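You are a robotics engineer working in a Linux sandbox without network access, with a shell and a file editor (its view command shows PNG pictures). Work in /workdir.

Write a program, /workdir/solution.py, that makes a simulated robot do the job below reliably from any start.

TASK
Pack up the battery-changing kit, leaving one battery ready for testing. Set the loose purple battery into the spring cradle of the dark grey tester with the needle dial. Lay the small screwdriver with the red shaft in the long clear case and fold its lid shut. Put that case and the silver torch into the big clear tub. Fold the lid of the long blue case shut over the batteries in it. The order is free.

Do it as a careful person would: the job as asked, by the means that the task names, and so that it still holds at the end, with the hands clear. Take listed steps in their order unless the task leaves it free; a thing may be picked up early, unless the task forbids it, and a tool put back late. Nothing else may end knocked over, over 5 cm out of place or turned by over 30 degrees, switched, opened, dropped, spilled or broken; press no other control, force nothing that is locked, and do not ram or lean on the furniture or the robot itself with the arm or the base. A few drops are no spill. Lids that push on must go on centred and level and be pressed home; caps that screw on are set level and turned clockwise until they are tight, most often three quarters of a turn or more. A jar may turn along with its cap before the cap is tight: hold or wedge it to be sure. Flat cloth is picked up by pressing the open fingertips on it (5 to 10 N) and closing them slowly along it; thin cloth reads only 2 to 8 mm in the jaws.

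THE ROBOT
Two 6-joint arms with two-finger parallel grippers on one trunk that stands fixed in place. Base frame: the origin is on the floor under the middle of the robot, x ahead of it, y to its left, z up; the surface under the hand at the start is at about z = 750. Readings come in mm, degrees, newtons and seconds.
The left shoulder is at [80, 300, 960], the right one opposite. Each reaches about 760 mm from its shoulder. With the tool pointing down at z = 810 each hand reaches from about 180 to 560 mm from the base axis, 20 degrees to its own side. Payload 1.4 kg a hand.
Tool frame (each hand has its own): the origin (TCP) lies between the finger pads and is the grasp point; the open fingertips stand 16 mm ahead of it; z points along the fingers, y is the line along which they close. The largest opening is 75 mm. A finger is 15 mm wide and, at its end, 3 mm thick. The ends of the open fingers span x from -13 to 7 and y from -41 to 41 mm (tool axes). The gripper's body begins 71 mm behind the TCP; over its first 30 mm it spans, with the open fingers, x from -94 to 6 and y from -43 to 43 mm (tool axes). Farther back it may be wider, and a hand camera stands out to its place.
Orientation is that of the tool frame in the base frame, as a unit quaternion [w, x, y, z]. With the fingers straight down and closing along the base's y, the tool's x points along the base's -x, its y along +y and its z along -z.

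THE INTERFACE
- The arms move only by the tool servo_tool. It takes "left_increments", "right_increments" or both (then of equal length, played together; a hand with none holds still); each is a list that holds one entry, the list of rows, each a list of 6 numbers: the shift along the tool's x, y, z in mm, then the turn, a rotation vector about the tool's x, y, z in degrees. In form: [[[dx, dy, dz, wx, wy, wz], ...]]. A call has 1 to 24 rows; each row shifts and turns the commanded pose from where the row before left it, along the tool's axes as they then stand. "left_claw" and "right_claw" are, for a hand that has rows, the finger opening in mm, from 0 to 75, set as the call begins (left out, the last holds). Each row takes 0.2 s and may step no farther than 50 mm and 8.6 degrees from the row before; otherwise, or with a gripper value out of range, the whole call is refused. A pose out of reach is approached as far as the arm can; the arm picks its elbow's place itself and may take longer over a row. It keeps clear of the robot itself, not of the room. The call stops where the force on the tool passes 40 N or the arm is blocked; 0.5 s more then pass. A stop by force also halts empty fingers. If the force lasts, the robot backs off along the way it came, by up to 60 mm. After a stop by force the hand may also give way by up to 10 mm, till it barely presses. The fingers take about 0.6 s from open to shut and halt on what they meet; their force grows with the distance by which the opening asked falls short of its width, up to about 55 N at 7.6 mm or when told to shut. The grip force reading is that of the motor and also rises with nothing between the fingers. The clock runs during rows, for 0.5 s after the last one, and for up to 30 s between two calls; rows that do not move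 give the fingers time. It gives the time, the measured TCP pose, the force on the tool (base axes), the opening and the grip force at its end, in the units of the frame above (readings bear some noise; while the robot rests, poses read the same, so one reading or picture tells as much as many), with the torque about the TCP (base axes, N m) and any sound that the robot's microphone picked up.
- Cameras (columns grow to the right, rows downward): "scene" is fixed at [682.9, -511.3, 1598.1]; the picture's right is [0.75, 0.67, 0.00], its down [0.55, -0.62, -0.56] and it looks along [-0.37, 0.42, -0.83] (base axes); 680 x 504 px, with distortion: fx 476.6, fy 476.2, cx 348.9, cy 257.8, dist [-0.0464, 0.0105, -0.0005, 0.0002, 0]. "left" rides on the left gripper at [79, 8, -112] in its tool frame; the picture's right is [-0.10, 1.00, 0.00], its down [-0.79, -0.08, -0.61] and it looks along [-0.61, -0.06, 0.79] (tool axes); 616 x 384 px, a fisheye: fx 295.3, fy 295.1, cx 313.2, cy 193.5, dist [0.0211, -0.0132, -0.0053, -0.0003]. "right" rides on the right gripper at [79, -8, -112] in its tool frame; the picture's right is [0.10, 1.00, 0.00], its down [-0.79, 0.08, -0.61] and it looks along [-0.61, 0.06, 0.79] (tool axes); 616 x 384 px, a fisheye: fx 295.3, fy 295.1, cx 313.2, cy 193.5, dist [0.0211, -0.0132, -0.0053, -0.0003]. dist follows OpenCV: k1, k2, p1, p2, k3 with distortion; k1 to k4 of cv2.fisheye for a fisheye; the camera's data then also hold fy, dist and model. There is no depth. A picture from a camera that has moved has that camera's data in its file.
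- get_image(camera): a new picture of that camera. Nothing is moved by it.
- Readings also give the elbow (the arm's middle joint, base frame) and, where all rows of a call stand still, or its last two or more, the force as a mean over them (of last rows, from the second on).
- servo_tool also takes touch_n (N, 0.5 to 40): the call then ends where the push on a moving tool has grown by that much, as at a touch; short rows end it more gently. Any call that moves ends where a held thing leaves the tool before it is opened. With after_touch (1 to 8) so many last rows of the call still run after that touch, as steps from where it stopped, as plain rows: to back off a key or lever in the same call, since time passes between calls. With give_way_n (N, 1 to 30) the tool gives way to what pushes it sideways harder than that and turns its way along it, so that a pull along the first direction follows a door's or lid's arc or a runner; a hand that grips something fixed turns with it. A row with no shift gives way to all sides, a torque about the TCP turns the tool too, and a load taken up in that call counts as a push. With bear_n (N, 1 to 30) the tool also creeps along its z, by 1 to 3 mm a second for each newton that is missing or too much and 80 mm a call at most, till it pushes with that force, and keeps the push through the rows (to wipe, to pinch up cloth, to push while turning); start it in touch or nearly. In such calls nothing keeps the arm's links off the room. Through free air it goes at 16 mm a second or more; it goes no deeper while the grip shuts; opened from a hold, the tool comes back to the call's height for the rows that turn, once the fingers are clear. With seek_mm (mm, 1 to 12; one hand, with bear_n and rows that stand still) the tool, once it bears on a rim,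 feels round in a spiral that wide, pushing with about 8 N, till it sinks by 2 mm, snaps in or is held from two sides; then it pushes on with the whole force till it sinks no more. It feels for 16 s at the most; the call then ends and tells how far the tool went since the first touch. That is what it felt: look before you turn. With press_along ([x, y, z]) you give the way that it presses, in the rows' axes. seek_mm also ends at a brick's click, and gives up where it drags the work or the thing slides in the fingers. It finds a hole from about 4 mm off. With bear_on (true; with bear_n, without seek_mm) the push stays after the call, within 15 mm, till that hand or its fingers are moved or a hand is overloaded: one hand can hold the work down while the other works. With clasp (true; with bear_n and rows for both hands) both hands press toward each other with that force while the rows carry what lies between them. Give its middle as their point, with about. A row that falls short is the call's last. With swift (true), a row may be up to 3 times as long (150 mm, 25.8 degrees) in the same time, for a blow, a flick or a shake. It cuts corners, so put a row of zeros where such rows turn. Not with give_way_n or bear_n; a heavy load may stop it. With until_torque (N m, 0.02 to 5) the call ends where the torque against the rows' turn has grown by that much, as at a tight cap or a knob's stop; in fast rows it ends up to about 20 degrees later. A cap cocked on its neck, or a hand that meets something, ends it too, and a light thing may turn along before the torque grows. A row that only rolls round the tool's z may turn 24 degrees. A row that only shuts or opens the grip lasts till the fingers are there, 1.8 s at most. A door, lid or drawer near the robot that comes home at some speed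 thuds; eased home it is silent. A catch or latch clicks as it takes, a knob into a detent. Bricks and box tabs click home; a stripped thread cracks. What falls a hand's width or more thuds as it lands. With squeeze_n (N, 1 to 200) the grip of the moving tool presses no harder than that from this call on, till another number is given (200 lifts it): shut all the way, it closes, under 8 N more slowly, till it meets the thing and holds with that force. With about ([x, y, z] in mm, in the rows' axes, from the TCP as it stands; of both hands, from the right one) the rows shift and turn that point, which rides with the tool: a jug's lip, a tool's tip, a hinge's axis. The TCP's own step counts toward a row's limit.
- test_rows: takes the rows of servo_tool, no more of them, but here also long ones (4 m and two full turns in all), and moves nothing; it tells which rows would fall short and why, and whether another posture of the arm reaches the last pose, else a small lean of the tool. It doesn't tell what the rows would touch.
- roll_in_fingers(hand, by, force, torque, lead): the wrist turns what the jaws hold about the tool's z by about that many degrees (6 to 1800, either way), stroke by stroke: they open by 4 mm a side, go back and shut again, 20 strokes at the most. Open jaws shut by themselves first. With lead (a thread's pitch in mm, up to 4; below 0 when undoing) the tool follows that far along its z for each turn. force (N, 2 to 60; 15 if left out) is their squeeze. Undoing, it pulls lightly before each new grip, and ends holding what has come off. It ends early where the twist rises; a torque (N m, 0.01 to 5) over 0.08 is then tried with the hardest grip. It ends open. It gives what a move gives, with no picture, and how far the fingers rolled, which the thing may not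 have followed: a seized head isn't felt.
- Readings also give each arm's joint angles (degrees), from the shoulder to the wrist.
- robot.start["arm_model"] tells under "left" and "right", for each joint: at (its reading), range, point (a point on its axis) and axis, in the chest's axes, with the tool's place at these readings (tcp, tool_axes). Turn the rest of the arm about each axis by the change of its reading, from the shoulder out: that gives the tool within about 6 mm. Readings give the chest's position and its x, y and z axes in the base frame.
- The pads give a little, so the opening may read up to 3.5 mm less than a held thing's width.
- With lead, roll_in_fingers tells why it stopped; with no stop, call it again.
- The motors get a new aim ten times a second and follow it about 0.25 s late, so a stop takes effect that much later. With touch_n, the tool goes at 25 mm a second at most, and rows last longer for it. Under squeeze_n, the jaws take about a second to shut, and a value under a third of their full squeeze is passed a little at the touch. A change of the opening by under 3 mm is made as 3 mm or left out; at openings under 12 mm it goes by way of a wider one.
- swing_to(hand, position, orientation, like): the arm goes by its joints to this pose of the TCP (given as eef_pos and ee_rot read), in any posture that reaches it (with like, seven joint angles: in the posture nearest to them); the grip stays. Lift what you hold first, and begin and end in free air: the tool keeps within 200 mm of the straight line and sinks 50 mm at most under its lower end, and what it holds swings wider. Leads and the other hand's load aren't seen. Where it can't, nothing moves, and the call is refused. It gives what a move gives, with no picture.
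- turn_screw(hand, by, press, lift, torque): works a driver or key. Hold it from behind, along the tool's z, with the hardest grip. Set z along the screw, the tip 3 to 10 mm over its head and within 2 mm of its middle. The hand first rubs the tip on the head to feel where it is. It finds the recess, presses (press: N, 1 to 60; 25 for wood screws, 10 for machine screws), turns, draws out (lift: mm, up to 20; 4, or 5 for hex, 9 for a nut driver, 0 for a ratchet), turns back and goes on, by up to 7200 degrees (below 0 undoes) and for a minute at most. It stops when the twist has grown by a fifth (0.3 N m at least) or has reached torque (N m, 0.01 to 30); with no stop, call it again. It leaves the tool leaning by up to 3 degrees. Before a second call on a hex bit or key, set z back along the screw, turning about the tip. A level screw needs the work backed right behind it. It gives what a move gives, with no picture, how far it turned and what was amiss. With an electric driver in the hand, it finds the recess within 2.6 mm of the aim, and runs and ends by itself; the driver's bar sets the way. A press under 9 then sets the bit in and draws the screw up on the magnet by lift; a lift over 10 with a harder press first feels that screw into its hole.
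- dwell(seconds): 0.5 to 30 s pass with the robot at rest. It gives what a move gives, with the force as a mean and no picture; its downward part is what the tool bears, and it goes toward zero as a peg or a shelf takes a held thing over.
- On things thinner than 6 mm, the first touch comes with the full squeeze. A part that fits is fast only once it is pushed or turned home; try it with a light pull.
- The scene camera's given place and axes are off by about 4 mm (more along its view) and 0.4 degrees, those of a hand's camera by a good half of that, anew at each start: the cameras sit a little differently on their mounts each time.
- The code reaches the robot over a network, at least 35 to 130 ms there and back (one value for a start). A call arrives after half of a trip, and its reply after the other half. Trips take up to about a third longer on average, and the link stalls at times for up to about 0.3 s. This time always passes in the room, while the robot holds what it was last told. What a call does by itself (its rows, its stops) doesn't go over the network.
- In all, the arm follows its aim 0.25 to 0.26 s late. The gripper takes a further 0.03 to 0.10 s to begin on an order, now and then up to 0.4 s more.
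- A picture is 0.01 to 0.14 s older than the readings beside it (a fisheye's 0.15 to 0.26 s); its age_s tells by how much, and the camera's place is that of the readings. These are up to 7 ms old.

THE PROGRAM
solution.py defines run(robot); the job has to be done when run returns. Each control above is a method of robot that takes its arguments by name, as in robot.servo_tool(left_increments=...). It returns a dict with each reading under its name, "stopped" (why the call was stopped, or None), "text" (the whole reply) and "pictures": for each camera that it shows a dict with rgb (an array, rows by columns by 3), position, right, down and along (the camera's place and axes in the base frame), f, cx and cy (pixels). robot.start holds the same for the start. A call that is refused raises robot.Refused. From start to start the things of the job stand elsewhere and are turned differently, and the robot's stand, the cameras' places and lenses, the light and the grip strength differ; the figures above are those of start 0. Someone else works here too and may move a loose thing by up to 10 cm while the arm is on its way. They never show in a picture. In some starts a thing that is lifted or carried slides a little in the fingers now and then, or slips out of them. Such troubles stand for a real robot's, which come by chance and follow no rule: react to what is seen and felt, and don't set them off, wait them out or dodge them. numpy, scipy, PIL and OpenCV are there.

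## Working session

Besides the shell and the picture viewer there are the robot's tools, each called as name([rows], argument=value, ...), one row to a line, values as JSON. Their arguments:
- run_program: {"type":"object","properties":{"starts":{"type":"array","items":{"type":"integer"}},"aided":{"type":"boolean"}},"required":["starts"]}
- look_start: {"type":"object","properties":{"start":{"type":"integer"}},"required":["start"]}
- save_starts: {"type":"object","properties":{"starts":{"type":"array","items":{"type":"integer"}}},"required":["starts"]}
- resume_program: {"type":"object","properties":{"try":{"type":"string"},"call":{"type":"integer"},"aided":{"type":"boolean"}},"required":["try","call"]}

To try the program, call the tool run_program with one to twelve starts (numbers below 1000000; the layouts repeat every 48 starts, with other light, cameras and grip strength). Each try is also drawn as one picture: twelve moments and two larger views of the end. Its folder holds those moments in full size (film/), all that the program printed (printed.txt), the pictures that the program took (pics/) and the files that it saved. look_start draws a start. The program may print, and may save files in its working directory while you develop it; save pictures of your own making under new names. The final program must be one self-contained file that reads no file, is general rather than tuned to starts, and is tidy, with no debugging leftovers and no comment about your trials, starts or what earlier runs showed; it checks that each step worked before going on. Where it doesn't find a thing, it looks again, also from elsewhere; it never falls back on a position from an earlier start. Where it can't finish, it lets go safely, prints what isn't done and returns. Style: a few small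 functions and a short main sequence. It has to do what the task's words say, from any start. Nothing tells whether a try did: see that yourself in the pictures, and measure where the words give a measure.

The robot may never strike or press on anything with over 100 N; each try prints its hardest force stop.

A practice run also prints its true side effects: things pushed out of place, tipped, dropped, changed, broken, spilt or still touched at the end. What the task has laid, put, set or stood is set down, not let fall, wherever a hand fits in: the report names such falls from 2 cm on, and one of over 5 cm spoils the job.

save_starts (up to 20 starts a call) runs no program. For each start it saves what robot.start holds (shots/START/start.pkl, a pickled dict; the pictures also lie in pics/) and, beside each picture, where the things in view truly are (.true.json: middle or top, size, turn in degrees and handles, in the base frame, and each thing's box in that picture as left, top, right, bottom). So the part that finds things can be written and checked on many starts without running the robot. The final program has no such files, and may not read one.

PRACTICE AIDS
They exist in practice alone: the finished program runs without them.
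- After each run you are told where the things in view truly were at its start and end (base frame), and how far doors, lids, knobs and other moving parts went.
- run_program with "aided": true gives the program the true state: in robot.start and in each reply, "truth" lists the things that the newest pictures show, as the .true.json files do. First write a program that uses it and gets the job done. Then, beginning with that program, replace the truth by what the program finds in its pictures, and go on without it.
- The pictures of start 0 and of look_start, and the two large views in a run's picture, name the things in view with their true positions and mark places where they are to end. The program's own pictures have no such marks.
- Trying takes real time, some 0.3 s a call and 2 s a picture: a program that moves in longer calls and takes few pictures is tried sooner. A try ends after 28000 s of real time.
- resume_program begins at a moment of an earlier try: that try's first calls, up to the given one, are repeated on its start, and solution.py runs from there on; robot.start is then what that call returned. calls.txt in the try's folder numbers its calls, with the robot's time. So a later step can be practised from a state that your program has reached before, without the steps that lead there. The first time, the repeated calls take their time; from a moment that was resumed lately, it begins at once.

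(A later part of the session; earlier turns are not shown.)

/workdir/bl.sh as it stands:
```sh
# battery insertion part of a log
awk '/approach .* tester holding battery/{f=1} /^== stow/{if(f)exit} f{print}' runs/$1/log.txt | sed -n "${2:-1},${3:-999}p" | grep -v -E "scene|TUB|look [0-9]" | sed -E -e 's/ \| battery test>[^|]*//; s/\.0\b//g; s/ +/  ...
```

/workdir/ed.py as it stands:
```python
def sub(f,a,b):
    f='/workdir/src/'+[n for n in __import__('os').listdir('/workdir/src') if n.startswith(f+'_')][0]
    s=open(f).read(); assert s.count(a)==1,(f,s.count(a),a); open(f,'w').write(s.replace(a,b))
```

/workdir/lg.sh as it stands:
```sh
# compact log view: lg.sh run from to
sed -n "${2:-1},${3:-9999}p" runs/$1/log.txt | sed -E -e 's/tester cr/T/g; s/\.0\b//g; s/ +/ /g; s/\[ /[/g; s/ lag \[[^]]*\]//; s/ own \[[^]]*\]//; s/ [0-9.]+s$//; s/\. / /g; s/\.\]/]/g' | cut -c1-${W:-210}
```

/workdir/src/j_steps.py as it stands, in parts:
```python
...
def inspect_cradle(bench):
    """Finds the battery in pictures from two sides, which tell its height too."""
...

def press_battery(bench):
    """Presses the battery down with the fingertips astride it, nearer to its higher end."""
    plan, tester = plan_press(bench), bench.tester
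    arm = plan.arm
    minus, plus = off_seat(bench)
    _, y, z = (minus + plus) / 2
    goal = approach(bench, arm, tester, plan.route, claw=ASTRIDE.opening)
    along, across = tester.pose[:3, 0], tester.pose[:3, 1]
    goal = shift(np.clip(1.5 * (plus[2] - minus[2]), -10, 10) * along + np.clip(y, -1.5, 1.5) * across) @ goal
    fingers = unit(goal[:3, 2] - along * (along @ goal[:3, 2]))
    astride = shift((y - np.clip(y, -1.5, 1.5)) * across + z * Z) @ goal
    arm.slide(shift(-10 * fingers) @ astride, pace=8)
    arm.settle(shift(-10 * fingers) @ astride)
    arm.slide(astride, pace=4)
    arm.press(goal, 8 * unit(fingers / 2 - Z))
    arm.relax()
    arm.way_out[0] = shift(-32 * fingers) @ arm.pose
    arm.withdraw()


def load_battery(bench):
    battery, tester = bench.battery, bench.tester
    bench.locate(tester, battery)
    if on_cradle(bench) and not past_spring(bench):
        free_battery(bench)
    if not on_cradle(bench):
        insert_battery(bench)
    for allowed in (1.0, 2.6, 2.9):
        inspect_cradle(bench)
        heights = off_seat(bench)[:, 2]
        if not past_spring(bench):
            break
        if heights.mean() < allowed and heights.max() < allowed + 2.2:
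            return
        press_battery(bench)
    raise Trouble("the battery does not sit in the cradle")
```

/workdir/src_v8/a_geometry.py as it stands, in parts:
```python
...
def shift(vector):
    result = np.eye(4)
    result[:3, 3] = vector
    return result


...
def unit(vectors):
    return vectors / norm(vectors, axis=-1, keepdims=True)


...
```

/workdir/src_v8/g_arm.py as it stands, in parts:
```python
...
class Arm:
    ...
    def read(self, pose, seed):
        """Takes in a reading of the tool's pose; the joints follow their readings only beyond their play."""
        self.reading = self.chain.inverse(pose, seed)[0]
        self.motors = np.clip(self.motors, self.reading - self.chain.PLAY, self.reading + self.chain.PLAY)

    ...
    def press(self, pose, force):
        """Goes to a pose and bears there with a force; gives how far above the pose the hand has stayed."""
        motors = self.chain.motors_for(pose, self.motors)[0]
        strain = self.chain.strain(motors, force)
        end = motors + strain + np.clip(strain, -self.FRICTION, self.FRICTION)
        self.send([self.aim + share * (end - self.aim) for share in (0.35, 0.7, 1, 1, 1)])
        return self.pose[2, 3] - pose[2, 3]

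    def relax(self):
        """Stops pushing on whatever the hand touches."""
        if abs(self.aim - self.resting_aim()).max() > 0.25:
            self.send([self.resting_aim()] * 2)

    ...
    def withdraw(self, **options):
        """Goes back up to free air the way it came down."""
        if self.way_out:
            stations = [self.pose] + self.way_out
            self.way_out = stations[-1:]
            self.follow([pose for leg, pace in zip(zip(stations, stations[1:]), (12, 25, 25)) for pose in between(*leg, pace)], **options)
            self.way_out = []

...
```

```bash
cd /workdir; python3 - <<'E'
exec(open('ed.py').read())
sub('j','''    for allowed in (1.0, 2.6, 2.9):
        inspect_cradle(bench)''','''    allowed = 1.0
    for _ in range(4):
        inspect_cradle(bench)''')
sub('j','''            return
        press_battery(bench)
''','''            return
        allowed += 1.7 if press_battery(bench) else 0.4     # the pictures alone hardly tell the last millimetres
''')
sub('j','''nearer to its higher end."""''','''nearer to its higher end; tells whether it felt seated."""''')
sub('j','''    arm.press(goal, 8 * unit(fingers / 2 - Z))
    arm.relax()
    arm.way_out[0] = shift(-32 * fingers) @ arm.pose
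    arm.withdraw()
''','''    above = arm.press(goal, 8 * unit(fingers / 2 - Z))
    arm.relax()
    arm.way_out[0] = shift(-32 * fingers) @ arm.pose
    arm.withdraw()
    return -8 < above < 0
''')
E
python3 build.py "dict(states=1)"; cat src/a_geometry.py src/b_chain.py
```

```text
1950 lines
"""Packs up the battery-changing kit and leaves one battery in the tester.

Lengths are in mm, angles in degrees, poses are 4 x 4 matrices in the base frame.
"""
import functools
import itertools
from typing import NamedTuple

import cv2
import numpy as np
from scipy import sparse
from scipy.optimize import least_squares
from scipy.spatial import cKDTree
from scipy.spatial.transform import Rotation

TABLE = 750.0
X, Y, Z = np.eye(3)
inv, norm = np.linalg.inv, np.linalg.norm


class Trouble(Exception):
    """A step did not work out; the message says how."""


# ---------------------------------------------------------------- geometry

def turn(vector):
    """The pose that turns by a rotation vector."""
    result = np.eye(4)
    result[:3, :3] = cv2.Rodrigues(np.radians(np.asarray(vector, float)))[0]
    return result


def shift(vector):
    result = np.eye(4)
    result[:3, 3] = vector
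    return result


def step_pose(step):
    return shift(step[:3]) @ turn(step[3:])


def angles(pose):
    """The rotation vector of a pose."""
    return np.degrees(Rotation.from_matrix(pose[:3, :3]).as_rotvec())


def difference(pose, other):
    """The shift and the turn, along the base's axes, that lead from other to pose."""
    return np.r_[pose[:3, 3] - other[:3, 3], angles(pose[:3, :3] @ other[:3, :3].T)]


def nudged(pose, change):
    """The pose after a shift and a turn along the base's axes; undoes difference."""
    result = turn(change[3:]) @ pose
    result[:3, 3] = pose[:3, 3] + change[:3]
    return result


def frame(axes, origin):
    u, _, v = np.linalg.svd(np.array(axes, float).T)
    result = shift(origin)
    result[:3, :3] = u @ v
    return result


def apply(pose, points):
    return np.asarray(points) @ pose[:3, :3].T + pose[:3, 3]


def flat_pose(x, y, yaw):
    """The pose of a thing that lies on the table."""
    return shift([x, y, TABLE]) @ turn(yaw * Z)


def heading(vector):
    return np.degrees(np.arctan2(vector[1], vector[0]))


def unit(vectors):
    return vectors / norm(vectors, axis=-1, keepdims=True)


def lattice(xs, ys, zs):
    return np.stack(np.meshgrid(xs, ys, zs, indexing="ij"), -1).reshape(-1, 3).astype(float)


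def between(start, end, pace, turn_pace=6.0):
    """Poses on the straight line from start to end, the last one being end."""
    change = difference(end, start)
    count = int(np.ceil(max(norm(change[:3]) / pace, norm(change[3:]) / turn_pace, 1)))
    return [nudged(start, change * (i + 1) / count) for i in range(count)]


# ---------------------------------------------------------------- the arm's model

WRIST = np.array([-44, 0, -166])


class Chain:
    """One arm's kinematics, as read from the motors and as it truly stands.

    errors holds the joints' zero errors (6), the camera's shift and turn on its mount (6)
    and the shift and lean of the arm's foot (6).
    """
    ERROR_SPREAD = np.array([1, 1, 1, 3, 2, 2, 0.5, 0.5, 0.8, 0.3, 0.3, 0.3, 10, 10, 6, 0.5, 1, 0.1])
    SAG = np.array([0, 0.04, 0.13, 0.55, 0.8, 0])       # degrees for each N m
    MASSES = np.array([0, 1.3, 1.0, 0.35, 0.35, 0.7])   # kg, of the link after each joint
    STIFFNESS = np.array([70, 88, 90, 13, 5, 4])        # N m for each radian that a joint is held off its aim
    PLAY = np.array([0.145, 0.01, 0, 0, 0.04, 0.02])    # degrees that a joint trails its reading

    def __init__(self, start, side):
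        model = start["arm_model"][side]
        chest = frame(start["chest axes"], start["chest position"])
        self.used = [i for i, axis in enumerate(model["axis"]) if np.any(axis)]
        self.home = np.array(model["at"])[self.used]
        self.limits = np.array(model["range"])[self.used]
        self.points = apply(chest, np.array(model["point"])[self.used])
        self.axes = np.array(model["axis"])[self.used] @ chest[:3, :3].T
        self.axes /= norm(self.axes, axis=1, keepdims=True)
        self.tool = chest @ frame(model["tool_axes"], model["tcp"])
        self.mount = inv(self.tool) @ camera_pose(start["pictures"][side])
        self.errors, self.likely_errors = np.zeros(18), np.zeros(18)

    def forward(self, joints):
        """The tool's pose and each joint's point and axis."""
        pose, points, axes = np.eye(4), [], []
        for point, axis, angle in zip(self.points, self.axes, joints - self.home):
            points.append(pose[:3, :3] @ point + pose[:3, 3])
            axes.append(pose[:3, :3] @ axis)
            link = turn(axis * angle)
            link[:3, 3] = point - link[:3, :3] @ point
            pose = pose @ link
        return pose @ self.tool, np.array(points), np.array(axes)

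    def inverse(self, pose, seed):
        """The joint angles nearest to seed that give the pose, and how far they miss it."""
        joints, weight = np.array(seed, float), np.array([1, 1, 1, 200, 200, 200])
        for _ in range(30):
            now, points, axes = self.forward(joints)
            turn_left = cv2.Rodrigues(pose[:3, :3] @ now[:3, :3].T)[0].ravel()
            miss = np.r_[pose[:3, 3] - now[:3, 3], turn_left] * weight
            if norm(miss) < 0.02:
                break
            slope = np.vstack([np.cross(axes, now[:3, 3] - points).T, axes.T]) * weight[:, None]
            step = np.degrees(np.linalg.solve(slope.T @ slope + 9 * np.eye(6), slope.T @ miss))
            joints = np.clip(joints + step / max(1, abs(step).max() / 25), *self.limits.T)
        return joints, norm(miss)

    def sag(self, joints):
        """How far each joint gives under the arm's own weight."""
        tool, points, axes = self.forward(joints)
        centres = np.array([points[0], points[1:3].mean(0), points[2:4].mean(0), points[3],
                            points[4], apply(tool, [-43, 0, -90])])
        moments = [self.MASSES[i:] @ (centres[i:] - points[i]) for i in range(6)]
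        return self.SAG * np.sum(np.cross(moments, -0.00981 * Z) * axes, 1)

    def strain(self, joints, force):
        """How far beyond these angles the joints have to aim for the tool to push with a force."""
        tool, points, axes = self.forward(joints)
        return np.degrees(np.sum(np.cross(tool[:3, 3] - points, force / 1000) * axes, 1) / self.STIFFNESS)

    def lean(self, errors):
        return shift(self.points[0]) @ step_pose(errors[12:]) @ shift(-self.points[0])

    def true_pose(self, links, errors):
        """The tool's true pose; links are the motors' angles with the sag added."""
        return self.lean(errors) @ self.forward(links + errors[:6])[0]

    def true_mount(self, errors):
        return step_pose(errors[6:12]) @ self.mount

    def true_camera(self, links, errors):
        return self.true_pose(links, errors) @ self.true_mount(errors)

    def motors_for(self, pose, seed=None):
        """The motors' angles that truly give the pose, and how far they miss it."""
        if seed is None:
            bearing = heading(apply(pose, WRIST) - self.points[0])
            roll = (heading(-pose[:3, 0]) - bearing + 180) % 360 - 180
            seed = [bearing * self.axes[0, 2], 40, 90, 30, 90, roll * self.axes[5, 2]]
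        links, miss = self.inverse(inv(self.lean(self.errors)) @ pose, seed)
        return links - self.errors[:6] - self.sag(links), miss

    def may_reach(self, poses):
        """A quick test, for an array of poses, of the elbow's stretch and the wrist's roll."""
        wrists = poses[:, :3, :3] @ WRIST + poses[:, :3, 3] - self.points[0]
        outward = unit(wrists * [1, 1, 0])
        across = np.cross(Z, outward)
        last_links = unit(poses[:, :3, 2] - across * np.sum(across * poses[:, :3, 2], 1, keepdims=True))
        stretch = norm(wrists - 74 * last_links - 20 * outward - 41 * Z, axis=1)
        return (stretch < 510) & (np.sum(across * poses[:, :3, 1], 1) > -0.5)

    def sees(self, pose, point):
        """Whether a point lies well within the picture of the hand's camera."""
        right, down, along = apply(inv(pose @ self.mount), point)
        return abs(down) < 0.54 * along and abs(right) < along

    def reach(self, pose):
        """The motors' angles for a pose, and what it costs to come so near to a straight elbow or a joint's end."""
        if not self.may_reach(pose[None])[0]:
            return None, np.inf
        motors, miss = self.motors_for(pose)
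        spare = np.minimum(motors - self.limits[:, 0], self.limits[:, 1] - motors).min()
        if miss > 0.2 or spare < 3 or motors[2] < 33:
            return None, np.inf
        return motors, (max(0, 44 - motors[2]) ** 2 + max(0, 8 - spare) ** 2) / 2
```

run_program(starts=[108,109,110,111,112,113,114,115], aided=true)

```text
start 108: the program ran to its end; ended at 299 s after 210 calls; force stops 0; side effects: none; picture: runs/045_start108/film.png
truly, at the start (base frame, mm): doubtful battery middle [454.0, 373.0, 757.0], turned -30.0 degrees; tester cradle top [604.0, 191.0, 760.0], turned -90.0 degrees; small screwdriver middle [284.0, 277.0, 757.0], turned -66.0 degrees; clear case top [466.0, 207.0, 754.0], turned 30.0 degrees; clear case lid middle [445.0, 244.0, 804.0], turned to 95.0 degrees (shut 0.0, open 95.0); clear case middle [466.0, 207.0, 759.0], turned 30.0 degrees; clear plastic tub middle [480.0, -26.0, 808.0], turned -90.0 degrees; torch middle [290.0, -100.0, 772.0], turned 92.0 degrees; blue case lid middle [483.0, -296.0, 808.0], turned to 90.0 degrees (shut 0.0, open 95.0); blue case middle [440.0, -296.0, 760.0], turned -90.0 degrees; new battery middle [420.0, -230.0, 761.0], turned -88.0 degrees; new battery middle [436.0, -232.0, 761.0], turned -91.0 degrees; new battery middle [453.0, -238.0, 761.0], turned 94.0 degrees; tester cradle spring middle [604.0, 216.0, 767.0], slid to -0.0 (shut 0.0, open 6.0); test button middle [628.0, 194.0, 773.0], slid to -0.0 (shut 0.0, open 3.0); notebook middle [630.0, -430.0, 756.0], turned -6.0 degrees
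truly, at the end (base frame, mm): doubtful battery middle [601.0, 183.0, 767.0], turned -89.0 degrees; tester cradle top [600.0, 183.0, 760.0], turned -89.0 degrees; small screwdriver middle [472.0, 5.0, 769.0], turned -90.0 degrees; clear case top [496.0, -27.0, 765.0], turned -90.0 degrees; clear case lid middle [494.0, -27.0, 785.0], turned to -0.0 degrees (shut 0.0, open 95.0); clear case middle [496.0, -27.0, 770.0], turned -90.0 degrees; clear plastic tub middle [480.0, -27.0, 808.0], turned -90.0 degrees; torch middle [422.0, -29.0, 776.0], turned 87.0 degrees; blue case lid middle [439.0, -296.0, 775.0], turned to -0.0 degrees (shut 0.0, open 95.0); yellow duster middle [523.0, -692.0, 751.0], its own corners [[413.0, -599.0, 751.0], [428.0, -796.0, 752.0], [626.0, -781.0, 752.0], [611.0, -585.0, 752.0]], 100% lying open; blue case middle [440.0, -296.0, 760.0], turned -90.0 degrees
truly, parts that move: clear case lid turns from 0 (shut) to 95 (open) degrees: 95 at the start, -0 to 95 on the way, -0 at the end; blue case lid turns from 0 (shut) to 95 (open) degrees: 90 at the start, -0 to 90 on the way, -0 at the end; tester cradle spring slides from 0 (shut) to 6 (open) mm: -0 at the start, -0 to 3.4 on the way, 2.8 at the end; test button slides from 0 (shut) to 3 (open) mm: -0 at the start, -0 to -0 on the way, -0 at the end; reverse button slides from 0 (shut) to 2 (open) mm: -0 at the start, -0 to -0 on the way, -0 at the end; forward button slides from 0 (shut) to 2 (open) mm: -0 at the start, -0 to -0 on the way, -0 at the end; pink case lid turns from 0 (shut) to 95 (open) degrees: -0 at the start, -0 to -0 on the way, -0 at the end; tester needle turns from -50 (shut) to 50 (open) degrees: -50 at the start, -50 to -50 on the way, -50 at the end

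start 109: the program ran to its end; ended at 300 s after 215 calls; force stops 0; side effects: none; picture: runs/045_start109/film.png
truly, at the start (base frame, mm): doubtful battery middle [600.0, 284.0, 757.0], turned 47.0 degrees; tester cradle top [604.0, 44.0, 760.0], turned -90.0 degrees; small screwdriver middle [365.0, -58.0, 757.0], turned -112.0 degrees; clear case top [425.0, 129.0, 754.0], turned -47.0 degrees; clear case lid middle [457.0, 158.0, 804.0], turned to 95.0 degrees (shut 0.0, open 95.0); clear case middle [425.0, 129.0, 759.0], turned -47.0 degrees; clear plastic tub middle [558.0, -163.0, 808.0], turned 180.0 degrees; torch middle [354.0, -232.0, 772.0], turned -73.0 degrees; blue case lid middle [483.0, -443.0, 808.0], turned to 90.0 degrees (shut 0.0, open 95.0); new battery middle [420.0, -377.0, 761.0], turned -88.0 degrees; new battery middle [436.0, -379.0, 761.0], turned -91.0 degrees; new battery middle [453.0, -385.0, 761.0], turned 94.0 degrees; blue case middle [440.0, -443.0, 760.0], turned -90.0 degrees; notebook middle [630.0, -480.0, 756.0], turned -6.0 degrees; test button middle [628.0, 47.0, 773.0], slid to -0.0 (shut 0.0, open 3.0); battery tester middle [640.0, 47.0, 764.0], turned -90.0 degrees
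truly, at the end (base frame, mm): doubtful battery middle [608.0, 35.0, 767.0], turned -88.0 degrees; tester cradle top [608.0, 35.0, 760.0], turned -87.0 degrees; small screwdriver middle [561.0, -164.0, 765.0], turned -89.0 degrees; clear case top [569.0, -163.0, 758.0], turned -89.0 degrees; clear case lid middle [569.0, -163.0, 778.0], turned to -0.0 degrees (shut 0.0, open 95.0); clear case middle [569.0, -163.0, 763.0], turned -89.0 degrees; clear plastic tub middle [558.0, -163.0, 808.0], turned 180.0 degrees; torch middle [494.0, -159.0, 776.0], turned -91.0 degrees; blue case lid middle [439.0, -443.0, 775.0], turned to -0.0 degrees (shut 0.0, open 95.0); blue case middle [440.0, -443.0, 760.0], turned -90.0 degrees; new battery middle [420.0, -377.0, 761.0], turned -88.0 degrees; new battery middle [436.0, -379.0, 761.0], turned -91.0 degrees; new battery middle [453.0, -385.0, 761.0], turned 94.0 degrees; yellow duster middle [523.0, -742.0, 751.0], its own corners [[413.0, -649.0, 751.0], [428.0, -846.0, 752.0], [626.0, -831.0, 752.0], [611.0, -635.0, 752.0]], 100% lying open
truly, parts that move: clear case lid turns from 0 (shut) to 95 (open) degrees: 95 at the start, -0 to 95 on the way, -0 at the end; blue case lid turns from 0 (shut) to 95 (open) degrees: 90 at the start, -0 to 90 on the way, -0 at the end; test button slides from 0 (shut) to 3 (open) mm: -0 at the start, -0 to -0 on the way, -0 at the end; reverse button slides from 0 (shut) to 2 (open) mm: -0 at the start, -0 to -0 on the way, -0 at the end; forward button slides from 0 (shut) to 2 (open) mm: -0 at the start, -0 to -0 on the way, -0 at the end; tester cradle spring slides from 0 (shut) to 6 (open) mm: -0 at the start, -0 to 3.6 on the way, 2.8 at the end; tester needle turns from -50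 (shut) to 50 (open) degrees: -50 at the start, -50 to -50 on the way, -50 at the end; pink case lid turns from 0 (shut) to 95 (open) degrees: -0 at the start, -0 to -0 on the way, -0 at the end

start 110: the program ran to its end; ended at 341 s after 239 calls; force stops 0; side effects: none; picture: runs/045_start110/film.png
truly, at the start (base frame, mm): doubtful battery middle [577.0, 233.0, 757.0], turned -52.0 degrees; tester cradle top [604.0, 62.0, 760.0], turned -90.0 degrees; small screwdriver middle [302.0, 11.0, 757.0], turned -124.0 degrees; clear case top [446.0, 125.0, 754.0], turned -116.0 degrees; clear case lid middle [485.0, 106.0, 804.0], turned to 95.0 degrees (shut 0.0, open 95.0); clear case middle [446.0, 125.0, 759.0], turned -116.0 degrees; clear plastic tub middle [549.0, -145.0, 808.0], turned -179.0 degrees; torch middle [304.0, -280.0, 772.0], turned 73.0 degrees; blue case lid middle [483.0, -425.0, 808.0], turned to 90.0 degrees (shut 0.0, open 95.0); new battery middle [420.0, -359.0, 761.0], turned -88.0 degrees; new battery middle [436.0, -361.0, 761.0], turned -91.0 degrees; new battery middle [453.0, -367.0, 761.0], turned 94.0 degrees; blue case middle [440.0, -425.0, 760.0], turned -90.0 degrees; notebook middle [630.0, -480.0, 756.0], turned -6.0 degrees; test button middle [628.0, 65.0, 773.0], slid to -0.0 (shut 0.0, open 3.0); battery tester middle [640.0, 65.0, 764.0], turned -90.0 degrees
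truly, at the end (base frame, mm): doubtful battery middle [605.0, 58.0, 767.0], turned -91.0 degrees; tester cradle top [604.0, 58.0, 760.0], turned -89.0 degrees; small screwdriver middle [567.0, -145.0, 765.0], turned -89.0 degrees; clear case top [561.0, -145.0, 758.0], turned 90.0 degrees; clear case lid middle [562.0, -145.0, 778.0], turned to -0.0 degrees (shut 0.0, open 95.0); clear case middle [561.0, -145.0, 763.0], turned 90.0 degrees; clear plastic tub middle [549.0, -145.0, 808.0], turned -179.0 degrees; torch middle [484.0, -139.0, 776.0], turned -89.0 degrees; blue case lid middle [439.0, -425.0, 775.0], turned to -0.0 degrees (shut 0.0, open 95.0); blue case middle [440.0, -425.0, 760.0], turned -90.0 degrees; new battery middle [420.0, -359.0, 761.0], turned -88.0 degrees; new battery middle [436.0, -361.0, 761.0], turned -91.0 degrees; new battery middle [453.0, -367.0, 761.0], turned 94.0 degrees; yellow duster middle [523.0, -742.0, 751.0], its own corners [[413.0, -649.0, 751.0], [428.0, -846.0, 752.0], [626.0, -831.0, 752.0], [611.0, -635.0, 752.0]], 100% lying open
truly, parts that move: clear case lid turns from 0 (shut) to 95 (open) degrees: 95 at the start, -0 to 95 on the way, -0 at the end; blue case lid turns from 0 (shut) to 95 (open) degrees: 90 at the start, -0 to 90 on the way, -0 at the end; test button slides from 0 (shut) to 3 (open) mm: -0 at the start, -0 to -0 on the way, -0 at the end; reverse button slides from 0 (shut) to 2 (open) mm: -0 at the start, -0 to -0 on the way, -0 at the end; forward button slides from 0 (shut) to 2 (open) mm: -0 at the start, -0 to -0 on the way, -0 at the end; tester cradle spring slides from 0 (shut) to 6 (open) mm: -0 at the start, -0 to 3.6 on the way, 2.9 at the end; tester needle turns from -50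 (shut) to 50 (open) degrees: -50 at the start, -50 to -50 on the way, -50 at the end; pink case lid turns from 0 (shut) to 95 (open) degrees: -0 at the start, -0 to -0 on the way, -0 at the end

start 111: the program ran to its end; ended at 339 s after 233 calls; force stops 0; side effects: none; picture: runs/045_start111/film.png
truly, at the start (base frame, mm): doubtful battery middle [583.0, 297.0, 757.0], turned 1.0 degrees; tester cradle top [554.0, 71.0, 760.0], turned -90.0 degrees; small screwdriver middle [301.0, 105.0, 757.0], turned -69.0 degrees; clear case top [420.0, 164.0, 754.0], turned -90.0 degrees; clear case lid middle [463.0, 164.0, 804.0], turned to 95.0 degrees (shut 0.0, open 95.0); clear case middle [420.0, 164.0, 759.0], turned -90.0 degrees; clear plastic tub middle [498.0, -145.0, 808.0], turned -177.0 degrees; torch middle [240.0, -206.0, 772.0], turned -90.0 degrees; blue case lid middle [433.0, -416.0, 808.0], turned to 90.0 degrees (shut 0.0, open 95.0); new battery middle [386.0, -352.0, 761.0], turned -91.0 degrees; new battery middle [370.0, -350.0, 761.0], turned -88.0 degrees; new battery middle [403.0, -358.0, 761.0], turned 94.0 degrees; blue case middle [390.0, -416.0, 760.0], turned -90.0 degrees; notebook middle [580.0, -430.0, 756.0], turned -6.0 degrees; tester cradle spring middle [554.0, 96.0, 767.0], slid to -0.0 (shut 0.0, open 6.0); test button middle [578.0, 74.0, 773.0], slid to -0.0 (shut 0.0, open 3.0)
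truly, at the end (base frame, mm): doubtful battery middle [552.0, 64.0, 767.0], turned -90.0 degrees; small screwdriver middle [502.0, -146.0, 765.0], turned -86.0 degrees; clear case top [509.0, -145.0, 758.0], turned -86.0 degrees; clear case lid middle [508.0, -145.0, 778.0], turned to -0.0 degrees (shut 0.0, open 95.0); clear case middle [509.0, -145.0, 763.0], turned -86.0 degrees; clear plastic tub middle [498.0, -145.0, 808.0], turned -177.0 degrees; torch middle [435.0, -146.0, 776.0], turned -88.0 degrees; blue case lid middle [389.0, -416.0, 775.0], turned to -0.0 degrees (shut 0.0, open 95.0); blue case middle [390.0, -416.0, 760.0], turned -90.0 degrees; new battery middle [370.0, -350.0, 761.0], turned -88.0 degrees; yellow duster middle [473.0, -692.0, 751.0], its own corners [[363.0, -599.0, 751.0], [378.0, -796.0, 752.0], [576.0, -781.0, 752.0], [561.0, -585.0, 752.0]], 100% lying open; new battery middle [386.0, -352.0, 761.0], turned -91.0 degrees; new battery middle [403.0, -358.0, 761.0], turned 94.0 degrees; remote control middle [562.0, 640.0, 763.0], turned -86.0 degrees; plastic pot plant middle [564.0, 734.0, 823.0], turned -90.0 degrees
truly, parts that move: clear case lid turns from 0 (shut) to 95 (open) degrees: 95 at the start, -0 to 95 on the way, -0 at the end; blue case lid turns from 0 (shut) to 95 (open) degrees: 90 at the start, -0 to 90 on the way, -0 at the end; tester cradle spring slides from 0 (shut) to 6 (open) mm: -0 at the start, -0 to 3.5 on the way, 2.8 at the end; test button slides from 0 (shut) to 3 (open) mm: -0 at the start, -0 to -0 on the way, -0 at the end; reverse button slides from 0 (shut) to 2 (open) mm: -0 at the start, -0 to -0 on the way, -0 at the end; tester needle turns from -50 (shut) to 50 (open) degrees: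 -50 at the start, -50 to -50 on the way, -50 at the end

start 112: the program ran to its end; ended at 375 s after 258 calls; force stops 0; side effects: none; picture: runs/045_start112/film.png
truly, at the start (base frame, mm): doubtful battery middle [513.0, 342.0, 757.0], turned 157.0 degrees; tester cradle top [604.0, 121.0, 760.0], turned -90.0 degrees; small screwdriver middle [301.0, 151.0, 757.0], turned 9.0 degrees; clear case top [472.0, 188.0, 754.0], turned 63.0 degrees; clear case lid middle [434.0, 207.0, 804.0], turned to 95.0 degrees (shut 0.0, open 95.0); clear case middle [472.0, 188.0, 759.0], turned 63.0 degrees; clear plastic tub middle [475.0, -99.0, 808.0], turned 175.0 degrees; torch middle [290.0, -156.0, 772.0], turned -90.0 degrees; blue case lid middle [483.0, -366.0, 808.0], turned to 90.0 degrees (shut 0.0, open 95.0); new battery middle [420.0, -300.0, 761.0], turned -88.0 degrees; new battery middle [436.0, -302.0, 761.0], turned -91.0 degrees; new battery middle [453.0, -308.0, 761.0], turned 94.0 degrees; blue case middle [440.0, -366.0, 760.0], turned -90.0 degrees; notebook middle [630.0, -430.0, 756.0], turned -6.0 degrees; remote control middle [612.0, 640.0, 763.0], turned -86.0 degrees; plastic pot plant middle [614.0, 734.0, 823.0], turned -90.0 degrees
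truly, at the end (base frame, mm): doubtful battery middle [604.0, 114.0, 767.0], turned -89.0 degrees; tester cradle top [603.0, 114.0, 760.0], turned -89.0 degrees; small screwdriver middle [515.0, -84.0, 765.0], turned 87.0 degrees; clear case top [539.0, -67.0, 758.0], turned 87.0 degrees; clear case lid middle [540.0, -67.0, 778.0], turned to -0.0 degrees (shut 0.0, open 95.0); clear case middle [539.0, -67.0, 763.0], turned 87.0 degrees; clear plastic tub middle [528.0, -67.0, 808.0], turned 177.0 degrees; torch middle [465.0, -49.0, 776.0], turned -97.0 degrees; blue case lid middle [439.0, -366.0, 775.0], turned to -0.0 degrees (shut 0.0, open 95.0); blue case middle [440.0, -366.0, 760.0], turned -90.0 degrees; yellow duster middle [523.0, -692.0, 751.0], its own corners [[413.0, -599.0, 751.0], [428.0, -796.0, 752.0], [626.0, -781.0, 752.0], [611.0, -585.0, 752.0]], 100% lying open; new battery middle [420.0, -300.0, 761.0], turned -88.0 degrees; new battery middle [436.0, -302.0, 761.0], turned -91.0 degrees; new battery middle [453.0, -308.0, 761.0], turned 94.0 degrees
truly, parts that move: clear case lid turns from 0 (shut) to 95 (open) degrees: 95 at the start, -0 to 95 on the way, -0 at the end; blue case lid turns from 0 (shut) to 95 (open) degrees: 90 at the start, -0 to 90 on the way, -0 at the end; tester cradle spring slides from 0 (shut) to 6 (open) mm: -0 at the start, -0 to 3.5 on the way, 2.8 at the end; test button slides from 0 (shut) to 3 (open) mm: -0 at the start, -0 to -0 on the way, -0 at the end; reverse button slides from 0 (shut) to 2 (open) mm: -0 at the start, -0 to -0 on the way, -0 at the end; tester needle turns from -50 (shut) to 50 (open) degrees: -50 at the start, -50 to -50 on the way, -50 at the end; forward button slides from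 0 (shut) to 2 (open) mm: -0 at the start, -0 to -0 on the way, -0 at the end; pink case lid turns from 0 (shut) to 95 (open) degrees: -0 at the start, -0 to -0 on the way, -0 at the end
stow_case: the tub has been moved

start 113: the program ran to its end; ended at 435 s after 304 calls; force stops 0; side effects: none; picture: runs/045_start113/film.png
truly, at the start (base frame, mm): doubtful battery middle [554.0, 182.0, 757.0], turned 18.0 degrees; tester cradle top [604.0, 68.0, 760.0], turned -90.0 degrees; small screwdriver middle [297.0, 208.0, 757.0], turned 97.0 degrees; clear case top [457.0, 89.0, 754.0], turned -170.0 degrees; clear case lid middle [465.0, 47.0, 804.0], turned to 95.0 degrees (shut 0.0, open 95.0); clear case middle [457.0, 89.0, 759.0], turned -170.0 degrees; clear plastic tub middle [480.0, -149.0, 808.0], turned -90.0 degrees; torch middle [275.0, -297.0, 772.0], turned 78.0 degrees; blue case lid middle [483.0, -419.0, 808.0], turned to 90.0 degrees (shut 0.0, open 95.0); new battery middle [420.0, -353.0, 761.0], turned -88.0 degrees; new battery middle [436.0, -355.0, 761.0], turned -91.0 degrees; new battery middle [453.0, -361.0, 761.0], turned 94.0 degrees; blue case middle [440.0, -419.0, 760.0], turned -90.0 degrees; notebook middle [630.0, -480.0, 756.0], turned -6.0 degrees; test button middle [628.0, 71.0, 773.0], slid to -0.0 (shut 0.0, open 3.0); battery tester middle [640.0, 71.0, 764.0], turned -90.0 degrees
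truly, at the end (base frame, mm): doubtful battery middle [694.0, 0.0, 757.0], turned -131.0 degrees; tester cradle top [586.0, 76.0, 760.0], turned -94.0 degrees; small screwdriver middle [479.0, -161.0, 765.0], turned 0.0 degrees; clear case top [480.0, -139.0, 758.0], turned 0.0 degrees; clear case lid middle [480.0, -139.0, 778.0], turned to -0.0 degrees (shut 0.0, open 95.0); clear case middle [480.0, -139.0, 763.0], turned 0.0 degrees; clear plastic tub middle [480.0, -149.0, 808.0], turned -90.0 degrees; torch middle [479.0, -216.0, 776.0], turned -2.0 degrees; blue case lid middle [439.0, -419.0, 775.0], turned to -0.0 degrees (shut 0.0, open 95.0); blue case middle [440.0, -419.0, 760.0], turned -90.0 degrees; new battery middle [420.0, -353.0, 761.0], turned -88.0 degrees; new battery middle [436.0, -355.0, 761.0], turned -91.0 degrees; new battery middle [453.0, -361.0, 761.0], turned 94.0 degrees; yellow duster middle [523.0, -742.0, 751.0], its own corners [[413.0, -649.0, 751.0], [428.0, -846.0, 752.0], [626.0, -831.0, 752.0], [611.0, -635.0, 752.0]], 100% lying open
truly, parts that move: clear case lid turns from 0 (shut) to 95 (open) degrees: 95 at the start, -0 to 95 on the way, -0 at the end; blue case lid turns from 0 (shut) to 95 (open) degrees: 90 at the start, -0 to 90 on the way, -0 at the end; test button slides from 0 (shut) to 3 (open) mm: -0 at the start, -0 to -0 on the way, -0 at the end; reverse button slides from 0 (shut) to 2 (open) mm: -0 at the start, -0 to -0 on the way, -0 at the end; forward button slides from 0 (shut) to 2 (open) mm: -0 at the start, -0 to -0 on the way, -0 at the end; tester cradle spring slides from 0 (shut) to 6 (open) mm: -0 at the start, -0 to 3.5 on the way, -0 at the end; tester needle turns from -50 (shut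) to 50 (open) degrees: -50 at the start, -50 to -49.7 on the way, -49.7 at the end; pink case lid turns from 0 (shut) to 95 (open) degrees: -0 at the start, -0 to -0 on the way, -0 at the end
load_battery: the battery is not to be seen in the tester
load_battery: the tester is nowhere to be seen
load_battery: the tester is nowhere to be seen
load_battery: the tester is nowhere to be seen
stow_case: something is in the way of the right hand
load_battery: the tester is nowhere to be seen
load_battery: the tester is nowhere to be seen
load_battery: the tester is nowhere to be seen
load_battery: the tester is nowhere to be seen
Not done: set the battery into the tester

start 114: the program ran to its end; ended at 307 s after 212 calls; force stops 0; side effects: none; picture: runs/045_start114/film.png
truly, at the start (base frame, mm): doubtful battery middle [506.0, 205.0, 757.0], turned -71.0 degrees; tester cradle top [604.0, 39.0, 760.0], turned -90.0 degrees; small screwdriver middle [310.0, 131.0, 757.0], turned 88.0 degrees; clear case top [408.0, 115.0, 754.0], turned 105.0 degrees; clear case lid middle [366.0, 104.0, 804.0], turned to 95.0 degrees (shut 0.0, open 95.0); clear case middle [408.0, 115.0, 759.0], turned 105.0 degrees; clear plastic tub middle [529.0, -180.0, 808.0], turned 96.0 degrees; torch middle [275.0, -161.0, 772.0], turned -93.0 degrees; blue case lid middle [483.0, -448.0, 808.0], turned to 90.0 degrees (shut 0.0, open 95.0); new battery middle [420.0, -382.0, 761.0], turned -88.0 degrees; new battery middle [436.0, -384.0, 761.0], turned -91.0 degrees; new battery middle [453.0, -390.0, 761.0], turned 94.0 degrees; blue case middle [440.0, -448.0, 760.0], turned -90.0 degrees; remote control middle [612.0, 540.0, 763.0], turned -86.0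 degrees; notebook middle [630.0, -530.0, 756.0], turned -6.0 degrees; reverse button middle [646.0, 534.0, 777.0], slid to -0.0 (shut 0.0, open 2.0)
truly, at the end (base frame, mm): doubtful battery middle [603.0, 28.0, 767.0], turned -90.0 degrees; tester cradle top [603.0, 28.0, 760.0], turned -88.0 degrees; small screwdriver middle [543.0, -178.0, 770.0], turned 96.0 degrees; clear case top [539.0, -179.0, 763.0], turned 96.0 degrees; clear case lid middle [539.0, -179.0, 783.0], turned to -0.0 degrees (shut 0.0, open 95.0); clear case middle [539.0, -179.0, 769.0], turned 96.0 degrees; clear plastic tub middle [529.0, -180.0, 808.0], turned 96.0 degrees; torch middle [473.0, -187.0, 776.0], turned 96.0 degrees; blue case lid middle [439.0, -448.0, 775.0], turned to -0.0 degrees (shut 0.0, open 95.0); blue case middle [440.0, -448.0, 760.0], turned -90.0 degrees; new battery middle [420.0, -382.0, 761.0], turned -88.0 degrees; new battery middle [436.0, -384.0, 761.0], turned -91.0 degrees; new battery middle [453.0, -390.0, 761.0], turned 94.0 degrees; yellow duster middle [523.0, -792.0, 751.0], its own corners [[413.0, -699.0, 751.0], [428.0, -896.0, 752.0], [626.0, -881.0, 752.0], [611.0, -685.0, 752.0]], 100% lying open
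truly, parts that move: clear case lid turns from 0 (shut) to 95 (open) degrees: 95 at the start, -0 to 95 on the way, -0 at the end; blue case lid turns from 0 (shut) to 95 (open) degrees: 90 at the start, -0 to 90 on the way, -0 at the end; reverse button slides from 0 (shut) to 2 (open) mm: -0 at the start, -0 to -0 on the way, -0 at the end; test button slides from 0 (shut) to 3 (open) mm: -0 at the start, -0 to -0 on the way, -0 at the end; forward button slides from 0 (shut) to 2 (open) mm: -0 at the start, -0 to -0 on the way, -0 at the end; tester cradle spring slides from 0 (shut) to 6 (open) mm: -0 at the start, -0 to 3.5 on the way, 2.9 at the end; tester needle turns from -50 (shut) to 50 (open) degrees: -50 at the start, -50 to -50 on the way, -50 at the end; pink case lid turns from 0 (shut) to 95 (open) degrees: -0 at the start, -0 to -0 on the way, -0 at the end

start 115: the program ran to its end; ended at 317 s after 235 calls; force stops 0; side effects: none; picture: runs/045_start115/film.png
truly, at the start (base frame, mm): doubtful battery middle [392.0, 428.0, 757.0], turned -143.0 degrees; tester cradle top [554.0, 316.0, 760.0], turned -90.0 degrees; small screwdriver middle [214.0, 214.0, 757.0], turned 69.0 degrees; clear case top [377.0, 331.0, 754.0], turned -10.0 degrees; clear case lid middle [384.0, 373.0, 804.0], turned to 95.0 degrees (shut 0.0, open 95.0); clear case middle [377.0, 331.0, 759.0], turned -10.0 degrees; clear plastic tub middle [427.0, 119.0, 808.0], turned 88.0 degrees; torch middle [240.0, 39.0, 772.0], turned -90.0 degrees; blue case lid middle [433.0, -171.0, 808.0], turned to 90.0 degrees (shut 0.0, open 95.0); blue case middle [390.0, -171.0, 760.0], turned -90.0 degrees; tester cradle spring middle [554.0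, 341.0, 767.0], slid to -0.0 (shut 0.0, open 6.0); test button middle [578.0, 319.0, 773.0], slid to -0.0 (shut 0.0, open 3.0); new battery middle [403.0, -113.0, 761.0], turned 94.0 degrees; new battery middle [386.0, -107.0, 761.0], turned -91.0 degrees; battery tester middle [590.0, 319.0, 764.0], turned -90.0 degrees; new battery middle [370.0, -105.0, 761.0], turned -88.0 degrees
truly, at the end (base frame, mm): doubtful battery middle [555.0, 309.0, 767.0], turned -89.0 degrees; tester cradle top [554.0, 309.0, 760.0], turned -89.0 degrees; small screwdriver middle [428.0, 121.0, 765.0], turned -2.0 degrees; clear case top [428.0, 130.0, 758.0], turned -1.0 degrees; clear case lid middle [428.0, 129.0, 778.0], turned to -0.0 degrees (shut 0.0, open 95.0); clear case middle [428.0, 130.0, 763.0], turned -1.0 degrees; clear plastic tub middle [427.0, 119.0, 808.0], turned 88.0 degrees; torch middle [411.0, 56.0, 776.0], turned -5.0 degrees; blue case lid middle [389.0, -171.0, 775.0], turned to -0.0 degrees (shut 0.0, open 95.0); yellow duster middle [473.0, -692.0, 751.0], its own corners [[363.0, -599.0, 751.0], [378.0, -796.0, 752.0], [576.0, -781.0, 752.0], [561.0, -585.0, 752.0]], 100% lying open; remote control middle [562.0, 640.0, 763.0], turned -86.0 degrees
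truly, parts that move: clear case lid turns from 0 (shut) to 95 (open) degrees: 95 at the start, -0 to 95 on the way, -0 at the end; blue case lid turns from 0 (shut) to 95 (open) degrees: 90 at the start, -0 to 90 on the way, -0 at the end; tester cradle spring slides from 0 (shut) to 6 (open) mm: -0 at the start, -0 to 3.6 on the way, 2.8 at the end; test button slides from 0 (shut) to 3 (open) mm: -0 at the start, -0 to -0 on the way, -0 at the end; reverse button slides from 0 (shut) to 2 (open) mm: -0 at the start, -0 to -0 on the way, -0 at the end; forward button slides from 0 (shut) to 2 (open) mm: -0 at the start, -0 to -0 on the way, -0 at the end; tester needle turns from -50 (shut) to 50 (open) degrees: -50 at the start, -50 to -50 on the way, -50 at the end
```

```bash
cd /workdir; bash bl.sh 045_start113 1 75 | cut -c1-175
```

```text
 approach left tester holding battery cost 6.6 goal (600.3 86.7 790.6) x [22.5 97.4 -0.4] z [54.4 -12.9 -82.9]
 #93 (517.2 172.4 903) F [-0.3 1.1 -3.4] gap 12.9 30.3 B>529,174,892,18/15 | inhand [-2.1 -2.2 0.2]
 #94 (581.5 91.4 912.4) F [-3.8 2.8 0.6] gap 12.9 30 B>587,77,900,-90/34 | inhand [3.5 0.3 1.9]
 #95 (581.4 91.3 912.4) F [-1.9 0.7 -1.8] gap 12.9 30.2 inhand [3.4 0.4 1.8]
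 search ['TESTER'] (605.8 70.1 750) yaw -90.3 agree 0.95 moved [-1 -1.3 -0.1]
 #98 (580.9 90.4 815.6) F [-0.8 0.9 1.6] gap 12.9 30.6 B>586,77,803,-90/34 | inhand [2.6 -0.3 1.8]
 search ['TESTER'] (606.1 71.4 750) yaw -90.8 agree 0.93 moved [0.3 1.3 -0.6]
 settled [-1.5 -0.8 -0.7 0.3 0.5 0.7]
 #101 (598.7 87 796.2) F [-7 3.5 1 ] gap 12.9 30.2 B>603,73,783,-91/34 | inhand [3.3 -1.1 1.8]
 #102 (600.1 86.3 797.4) F [-2 1.2 1.4] gap 12.9 30.5 B>605,72,784,-90/34 | inhand [3.7 -0.7 1.4]
 settled [0.3 -0.5 -0.2 -0.1 0.2 0.1]
 #103 (599.6 87.3 791.4) F [-1.7 0.5 2 ] gap 12.9 30.6 B>604,73,779,-90/34 | inhand [3.4 -0.6 2.3]
 settled [-0.2 0.6 0.8 -0.2 0.2 0.1]
 #104 (598.2 80.2 787.8) F [-5 3.2 0.3] gap 12.9 30.2 B>603,66,774,-90/35 | T>604,66,-89 | inhand [3.7 -1.1 1.1]
 search ['TESTER'] (605.9 70.1 750) yaw -90.2 agree 0.86 moved [-0.1 -1.3 0.6]
 PLATE grip (-6.6 -4.1 20.8) was (-6.6 -4.1 20.8) TRUE [-0 -1 7] yaw -1 span 35
 #106 (597.9 73.9 778.5) F [3.2 -2.2 3.1] gap 12.9 30.5 B>604,58,769,-90/24 | T>605,58,-88 | spr>3.5| inhand [2.6 0.4 0.8]
 #107 (598.9 74 779.6) F [3.9 -1.4 -1.7] gap 12.9 31 
 #108 (600.3 73.9 781.2) F [-1.1 1.3 -0.3] gap 19 0 B>605,58,769,-92/22
 LET GO TRUE [0 0 2] yaw -4 span 22
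 #109 (600.3 73.9 781.2) F [-0.4 1.1 -0.6] gap 19 0.1 
 #111 (593 78.7 795.1) F [4.9 -1.9 -2.7] gap 19 0.1 T>603,58,-88
 FREE True
 #113 (582.2 90.8 915.1) F [-6.2 4 -3.5] gap 19 0 
 #114 (445.6 125.5 913.1) F [4.8 -2.3 -0.5] gap 75 0 
 #115 (440.4 133.6 908.3) F [3.7 -2.2 0.8] gap 75 0.1 
 #117 (560.3 83.1 908.1) F [-1.9 1.5 0.9] gap 75 0 
 search ['TESTER'] (605.5 60.6 750) yaw -88.4 agree 0.97 moved [-0.5 -9.5 1.8]
 search ['BATTERY'] (606.2 61 762.7) yaw -93.9 agree 0.86 moved [2 0.3 -3.1]
 OFF [0.1 3.2 2.2] [-0.3 -2.2 4.1] TRUE [0 1 2] yaw -5 span 20 drift [-1.3 -10.8 0 ]
 approach left tester holding None cost 3.1 goal (598.7 64.4 786.5) x [-3.5 -98.3 18 ] z [32.5 -18.2 -92.8]
 #119 (587.6 70.7 906.4) F [-4.2 0.7 -0.1] gap 75 0.1 
 #120 (587.4 70.8 906.6) F [1.6 -0.3 1.5] gap 75 0.1 
 search ['TESTER'] (605.7 60.3 750) yaw -88.2 agree 0.96 moved [0.3 -0.3 0.2]
 #123 (586.7 71 905.5) F [-4.1 1.8 -1.6] gap 75 0 
 #124 (586.4 71 905.8) F [1.2 -0.6 -0.1] gap 10 0 
 #125 (588.9 70.5 816.6) F [0.7 -0.6 1.4] gap 10 0.1 
 search ['TESTER'] (605.6 59.9 750) yaw -88.1 agree 0.95 moved [-0.1 -0.3 0.1]
 settled [-0 0.9 0.5 0.1 0 -0 ]
 #128 (593.7 61.6 797.1) F [-12.5 5 2 ] gap 10 0.1 
 #129 (597.9 60.1 800.9) F [7.9 -2.7 -0.5] gap 10 0 
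 #130 (596.9 60.5 799.4) F [-11.4 4.3 1.3] gap 10 0 
 settled [0.8 -0.3 0.3 0.2 -0.3 -0.1]
 #131 (598.2 60.2 789.7) F [-5.7 1 2.2] gap 10 0 
 #132 (601.6 69.1 780.1) F [1 -2.1 7.9] gap 12.6 27.5 B>605,60,767,-89/16 | T>606,60,-89 | spr>2.9
 pressed [0.9 0 -8 ] [2.2 8.1 -6.4 3.1 -0.9 0.3]
 #133 (603.2 67.5 781.9) F [-0.3 -0.6 0.5] gap 12.6 27.2 
 #134 (586.9 69.8 905.4) F [-1.3 0.4 -0.3] gap 7.5 0 heard: thud | stopped in row 7 (left hand): the held thing left the tool; the commanded pose is now the measured one 
 #135 (587 70.3 906.8) F [0.4 -0.5 -1.6] gap 7.5 0 B>694,0,757,-131/20
 #136 (586.9 70.3 906.8) F [3.1 0.6 0.7] gap 7.5 0 
 #137 (470.4 120.6 909.5) F [3.4 -2.1 0.6] gap 75 0 
 #139 (591.1 69 915.3) F [-5.6 1.9 0.9] gap 75 0.1 
 search ['TESTER'] (562.9 89.5 750) yaw -101.6 agree 0.41 moved [-42.7 29.6 -13.4]
 search ['BATTERY'] (696.5 2.5 750.5) yaw -130.4 agree 0.92 moved [90.6 -58 -35.7]
!! load_battery: the battery is not to be seen in the tester
 #141 (453.1 157.7 946.8) F [4.5 -1.9 0.2] gap 75 0 
 #143 (495.5 320.4 943.8) F [2.7 -0.6 -0.7] gap 75 0.1 
```

```bash
cd /workdir; bash lg.sh 045_start113 1 9999 | sed -n '/#134/,$p' | grep -E "search|!!|==|T>|tester|approach" | cut -c1-170 | head -50; ls runs/045_start113/pics | sed -n '30,60p' | tr '\n' ' '
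```

```text
 search ['TESTER'] (562.9 89.5 750) yaw -101.6 agree 0.41 moved [-42.7 29.6 -13.4]
 search ['BATTERY'] (696.5 2.5 750.5) yaw -130.4 agree 0.92 moved [90.6 -58 -35.7]
!! load_battery: the battery is not to be seen in the tester
 search ['TESTER'] (554.6 99.8 750) yaw -106.9 agree 0.42 moved [-51 39.8 -18.8]
 search ['TESTER'] (554.5 100.2 750) yaw -107.8 agree 0.42 moved [-51.1 40.2 -19.7]
 search ['TESTER'] (554.7 100.7 750) yaw -107.4 agree 0.42 moved [-50.9 40.8 -19.3]
 search ['TESTER'] (555.2 100.6 750) yaw -107.9 agree 0.35 moved [-50.5 40.6 -19.8]
 search ['TESTER'] (555.4 100.1 750) yaw -108 agree 0.35 moved [-50.2 40.2 -19.9]
 search ['TESTER'] (555.2 100 750) yaw -108.1 agree 0.35 moved [-50.4 40 -20 ]
 search ['TESTER'] (555.4 99.9 750) yaw -107.8 agree 0.36 moved [-50.3 40 -19.7]
 search ['TESTER'] (555.3 100.1 750) yaw -108 agree 0.35 moved [-50.3 40.2 -19.8]
 search ['TESTER'] (555.8 71.6 750) yaw -90.2 agree 0.34 moved [-49.9 11.7 -2.1]
 search ['TESTER'] (555.8 71.6 750) yaw -90.2 agree 0.34 moved [-49.9 11.7 -2.1]
!! load_battery: the tester is nowhere to be seen
 search ['TESTER'] (555.2 100.7 750) yaw -107.1 agree 0.40 moved [-50.4 40.7 -19 ]
 search ['TESTER'] (555.3 100.4 750) yaw -107.4 agree 0.39 moved [-50.3 40.4 -19.3]
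 search ['TESTER'] (555.2 100.9 750) yaw -107.7 agree 0.40 moved [-50.4 41 -19.5]
 search ['TESTER'] (556 100.2 750) yaw -107.6 agree 0.34 moved [-49.7 40.3 -19.5]
 search ['TESTER'] (555.9 100.7 750) yaw -108 agree 0.34 moved [-49.7 40.7 -19.9]
 search ['TESTER'] (555.9 100.5 750) yaw -108.1 agree 0.34 moved [-49.7 40.6 -20 ]
 search ['TESTER'] (556.1 100.4 750) yaw -108 agree 0.34 moved [-49.6 40.4 -19.8]
 search ['TESTER'] (555.8 100.4 750) yaw -108 agree 0.35 moved [-49.8 40.4 -19.9]
 search ['TESTER'] (556.7 69.9 750) yaw -88.7 agree 0.33 moved [-48.9 10 -0.6]
 search ['TESTER'] (556.7 69.9 750) yaw -88.7 agree 0.33 moved [-48.9 10 -0.6]
!! load_battery: the tester is nowhere to be seen
!! load_battery: the tester is nowhere to be seen
== state put_back at call 203
== put_back t 303.2 call 203
== state stow_case at call 203
== stow_case t 303.2 call 203
 approach left clear case holding None cost 0 goal (483.2 97.3 771.9) x [-96.7 -16.7 -19.1] z [18.8 3.2 -98.2]
 search ['CLEAR_SHUT'] (458.6 92.8 750) yaw -169.1 agree 0.72 moved [-0.5 -0.3 1.1]
 search ['CLEAR_SHUT'] (458.4 93.3 750) yaw -168.8 agree 0.67 moved [-0.2 0.4 0.3]
 approach left None holding clear case cost 0 goal (365.6 111.8 771.3) x [-92.3 33.6 -18.8] z [17.7 -6.4 -98.2]
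 #217 t328.1 l (476.9 96.1 900.8) z [17.8 3.7 -98.3] F [12 -6.1 1.2] gap 67.7 30.6 tester>586,76,760,-94 | screwdriver>449,95,890,-171/15 | case>450,90,888,-171/22 | batt
 approach right clear case holding None cost 0 goal (318.6 129 771.9) x [91.8 -34.9 -19.1] z [-17.8 6.8 -98.2]
 search ['CLEAR_SHUT'] (341.9 120.4 750) yaw 158.7 agree 0.87 moved [0.5 0.1 -0.5]
 search ['CLEAR_SHUT'] (343.9 119.2 750) yaw 158.3 agree 0.75 moved [1.9 -1.2 -0.4]
!! stow_case: something is in the way of the right hand
 approach right clear case holding None cost 0 goal (321.1 128.3 771.9) x [91.2 -36.3 -19.1] z [-17.7 7.1 -98.2]
 search ['CLEAR_SHUT'] (342.2 120.7 750) yaw 158.5 agree 0.84 moved [-1.7 1.5 0.2]
 search ['CLEAR_SHUT'] (344.3 119.6 750) yaw 158.3 agree 0.75 moved [2.1 -1.1 -0.3]
 approach right tub holding clear case cost 2.1 goal (506.6 -135.3 784.6) x [-98.1 3.1 -19 ] z [19.3 17.1 -96.6]
 search ['TUB'] (482.3 -145.2 750) yaw 89.7 agree 0.95 moved [-0.2 0.7 -0.4]
 search ['TUB'] (482.5 -146.4 750) yaw 89.9 agree 0.98 moved [0.2 -1.2 0.1]
== state stow_torch at call 276
== stow_torch t 399 call 276
 approach right torch holding None cost 0 goal (273.1 -315.1 770) x [-21.3 -97.7 0 ] z [0 0 -100]
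 search ['TORCH'] (277 -296.3 750) yaw 77.7 agree 0.70 moved [-0.3 -0.8 -0 ]
 search ['TORCH'] (277.5 -295.1 750) yaw 78.6 agree 0.56 moved [0.5 1.2 0.9]
035_right.png 036_scene.json 036_scene.png 047_right.json 047_right.png 048_scene.json 048_scene.png 053_left.json 053_left.png 054_scene.json 054_scene.png 058_left.json 058_left.png 059_scene.json 059_scene.png 067_left.json 067_left.png 068_scene.json 068_scene.png 070_left.json 070_left.png 071_scene.json 071_scene.png 077_left.json 077_left.png 080_left.json 080_left.png 081_scene.json 081_scene.png 092_left.json 092_left.png 
```

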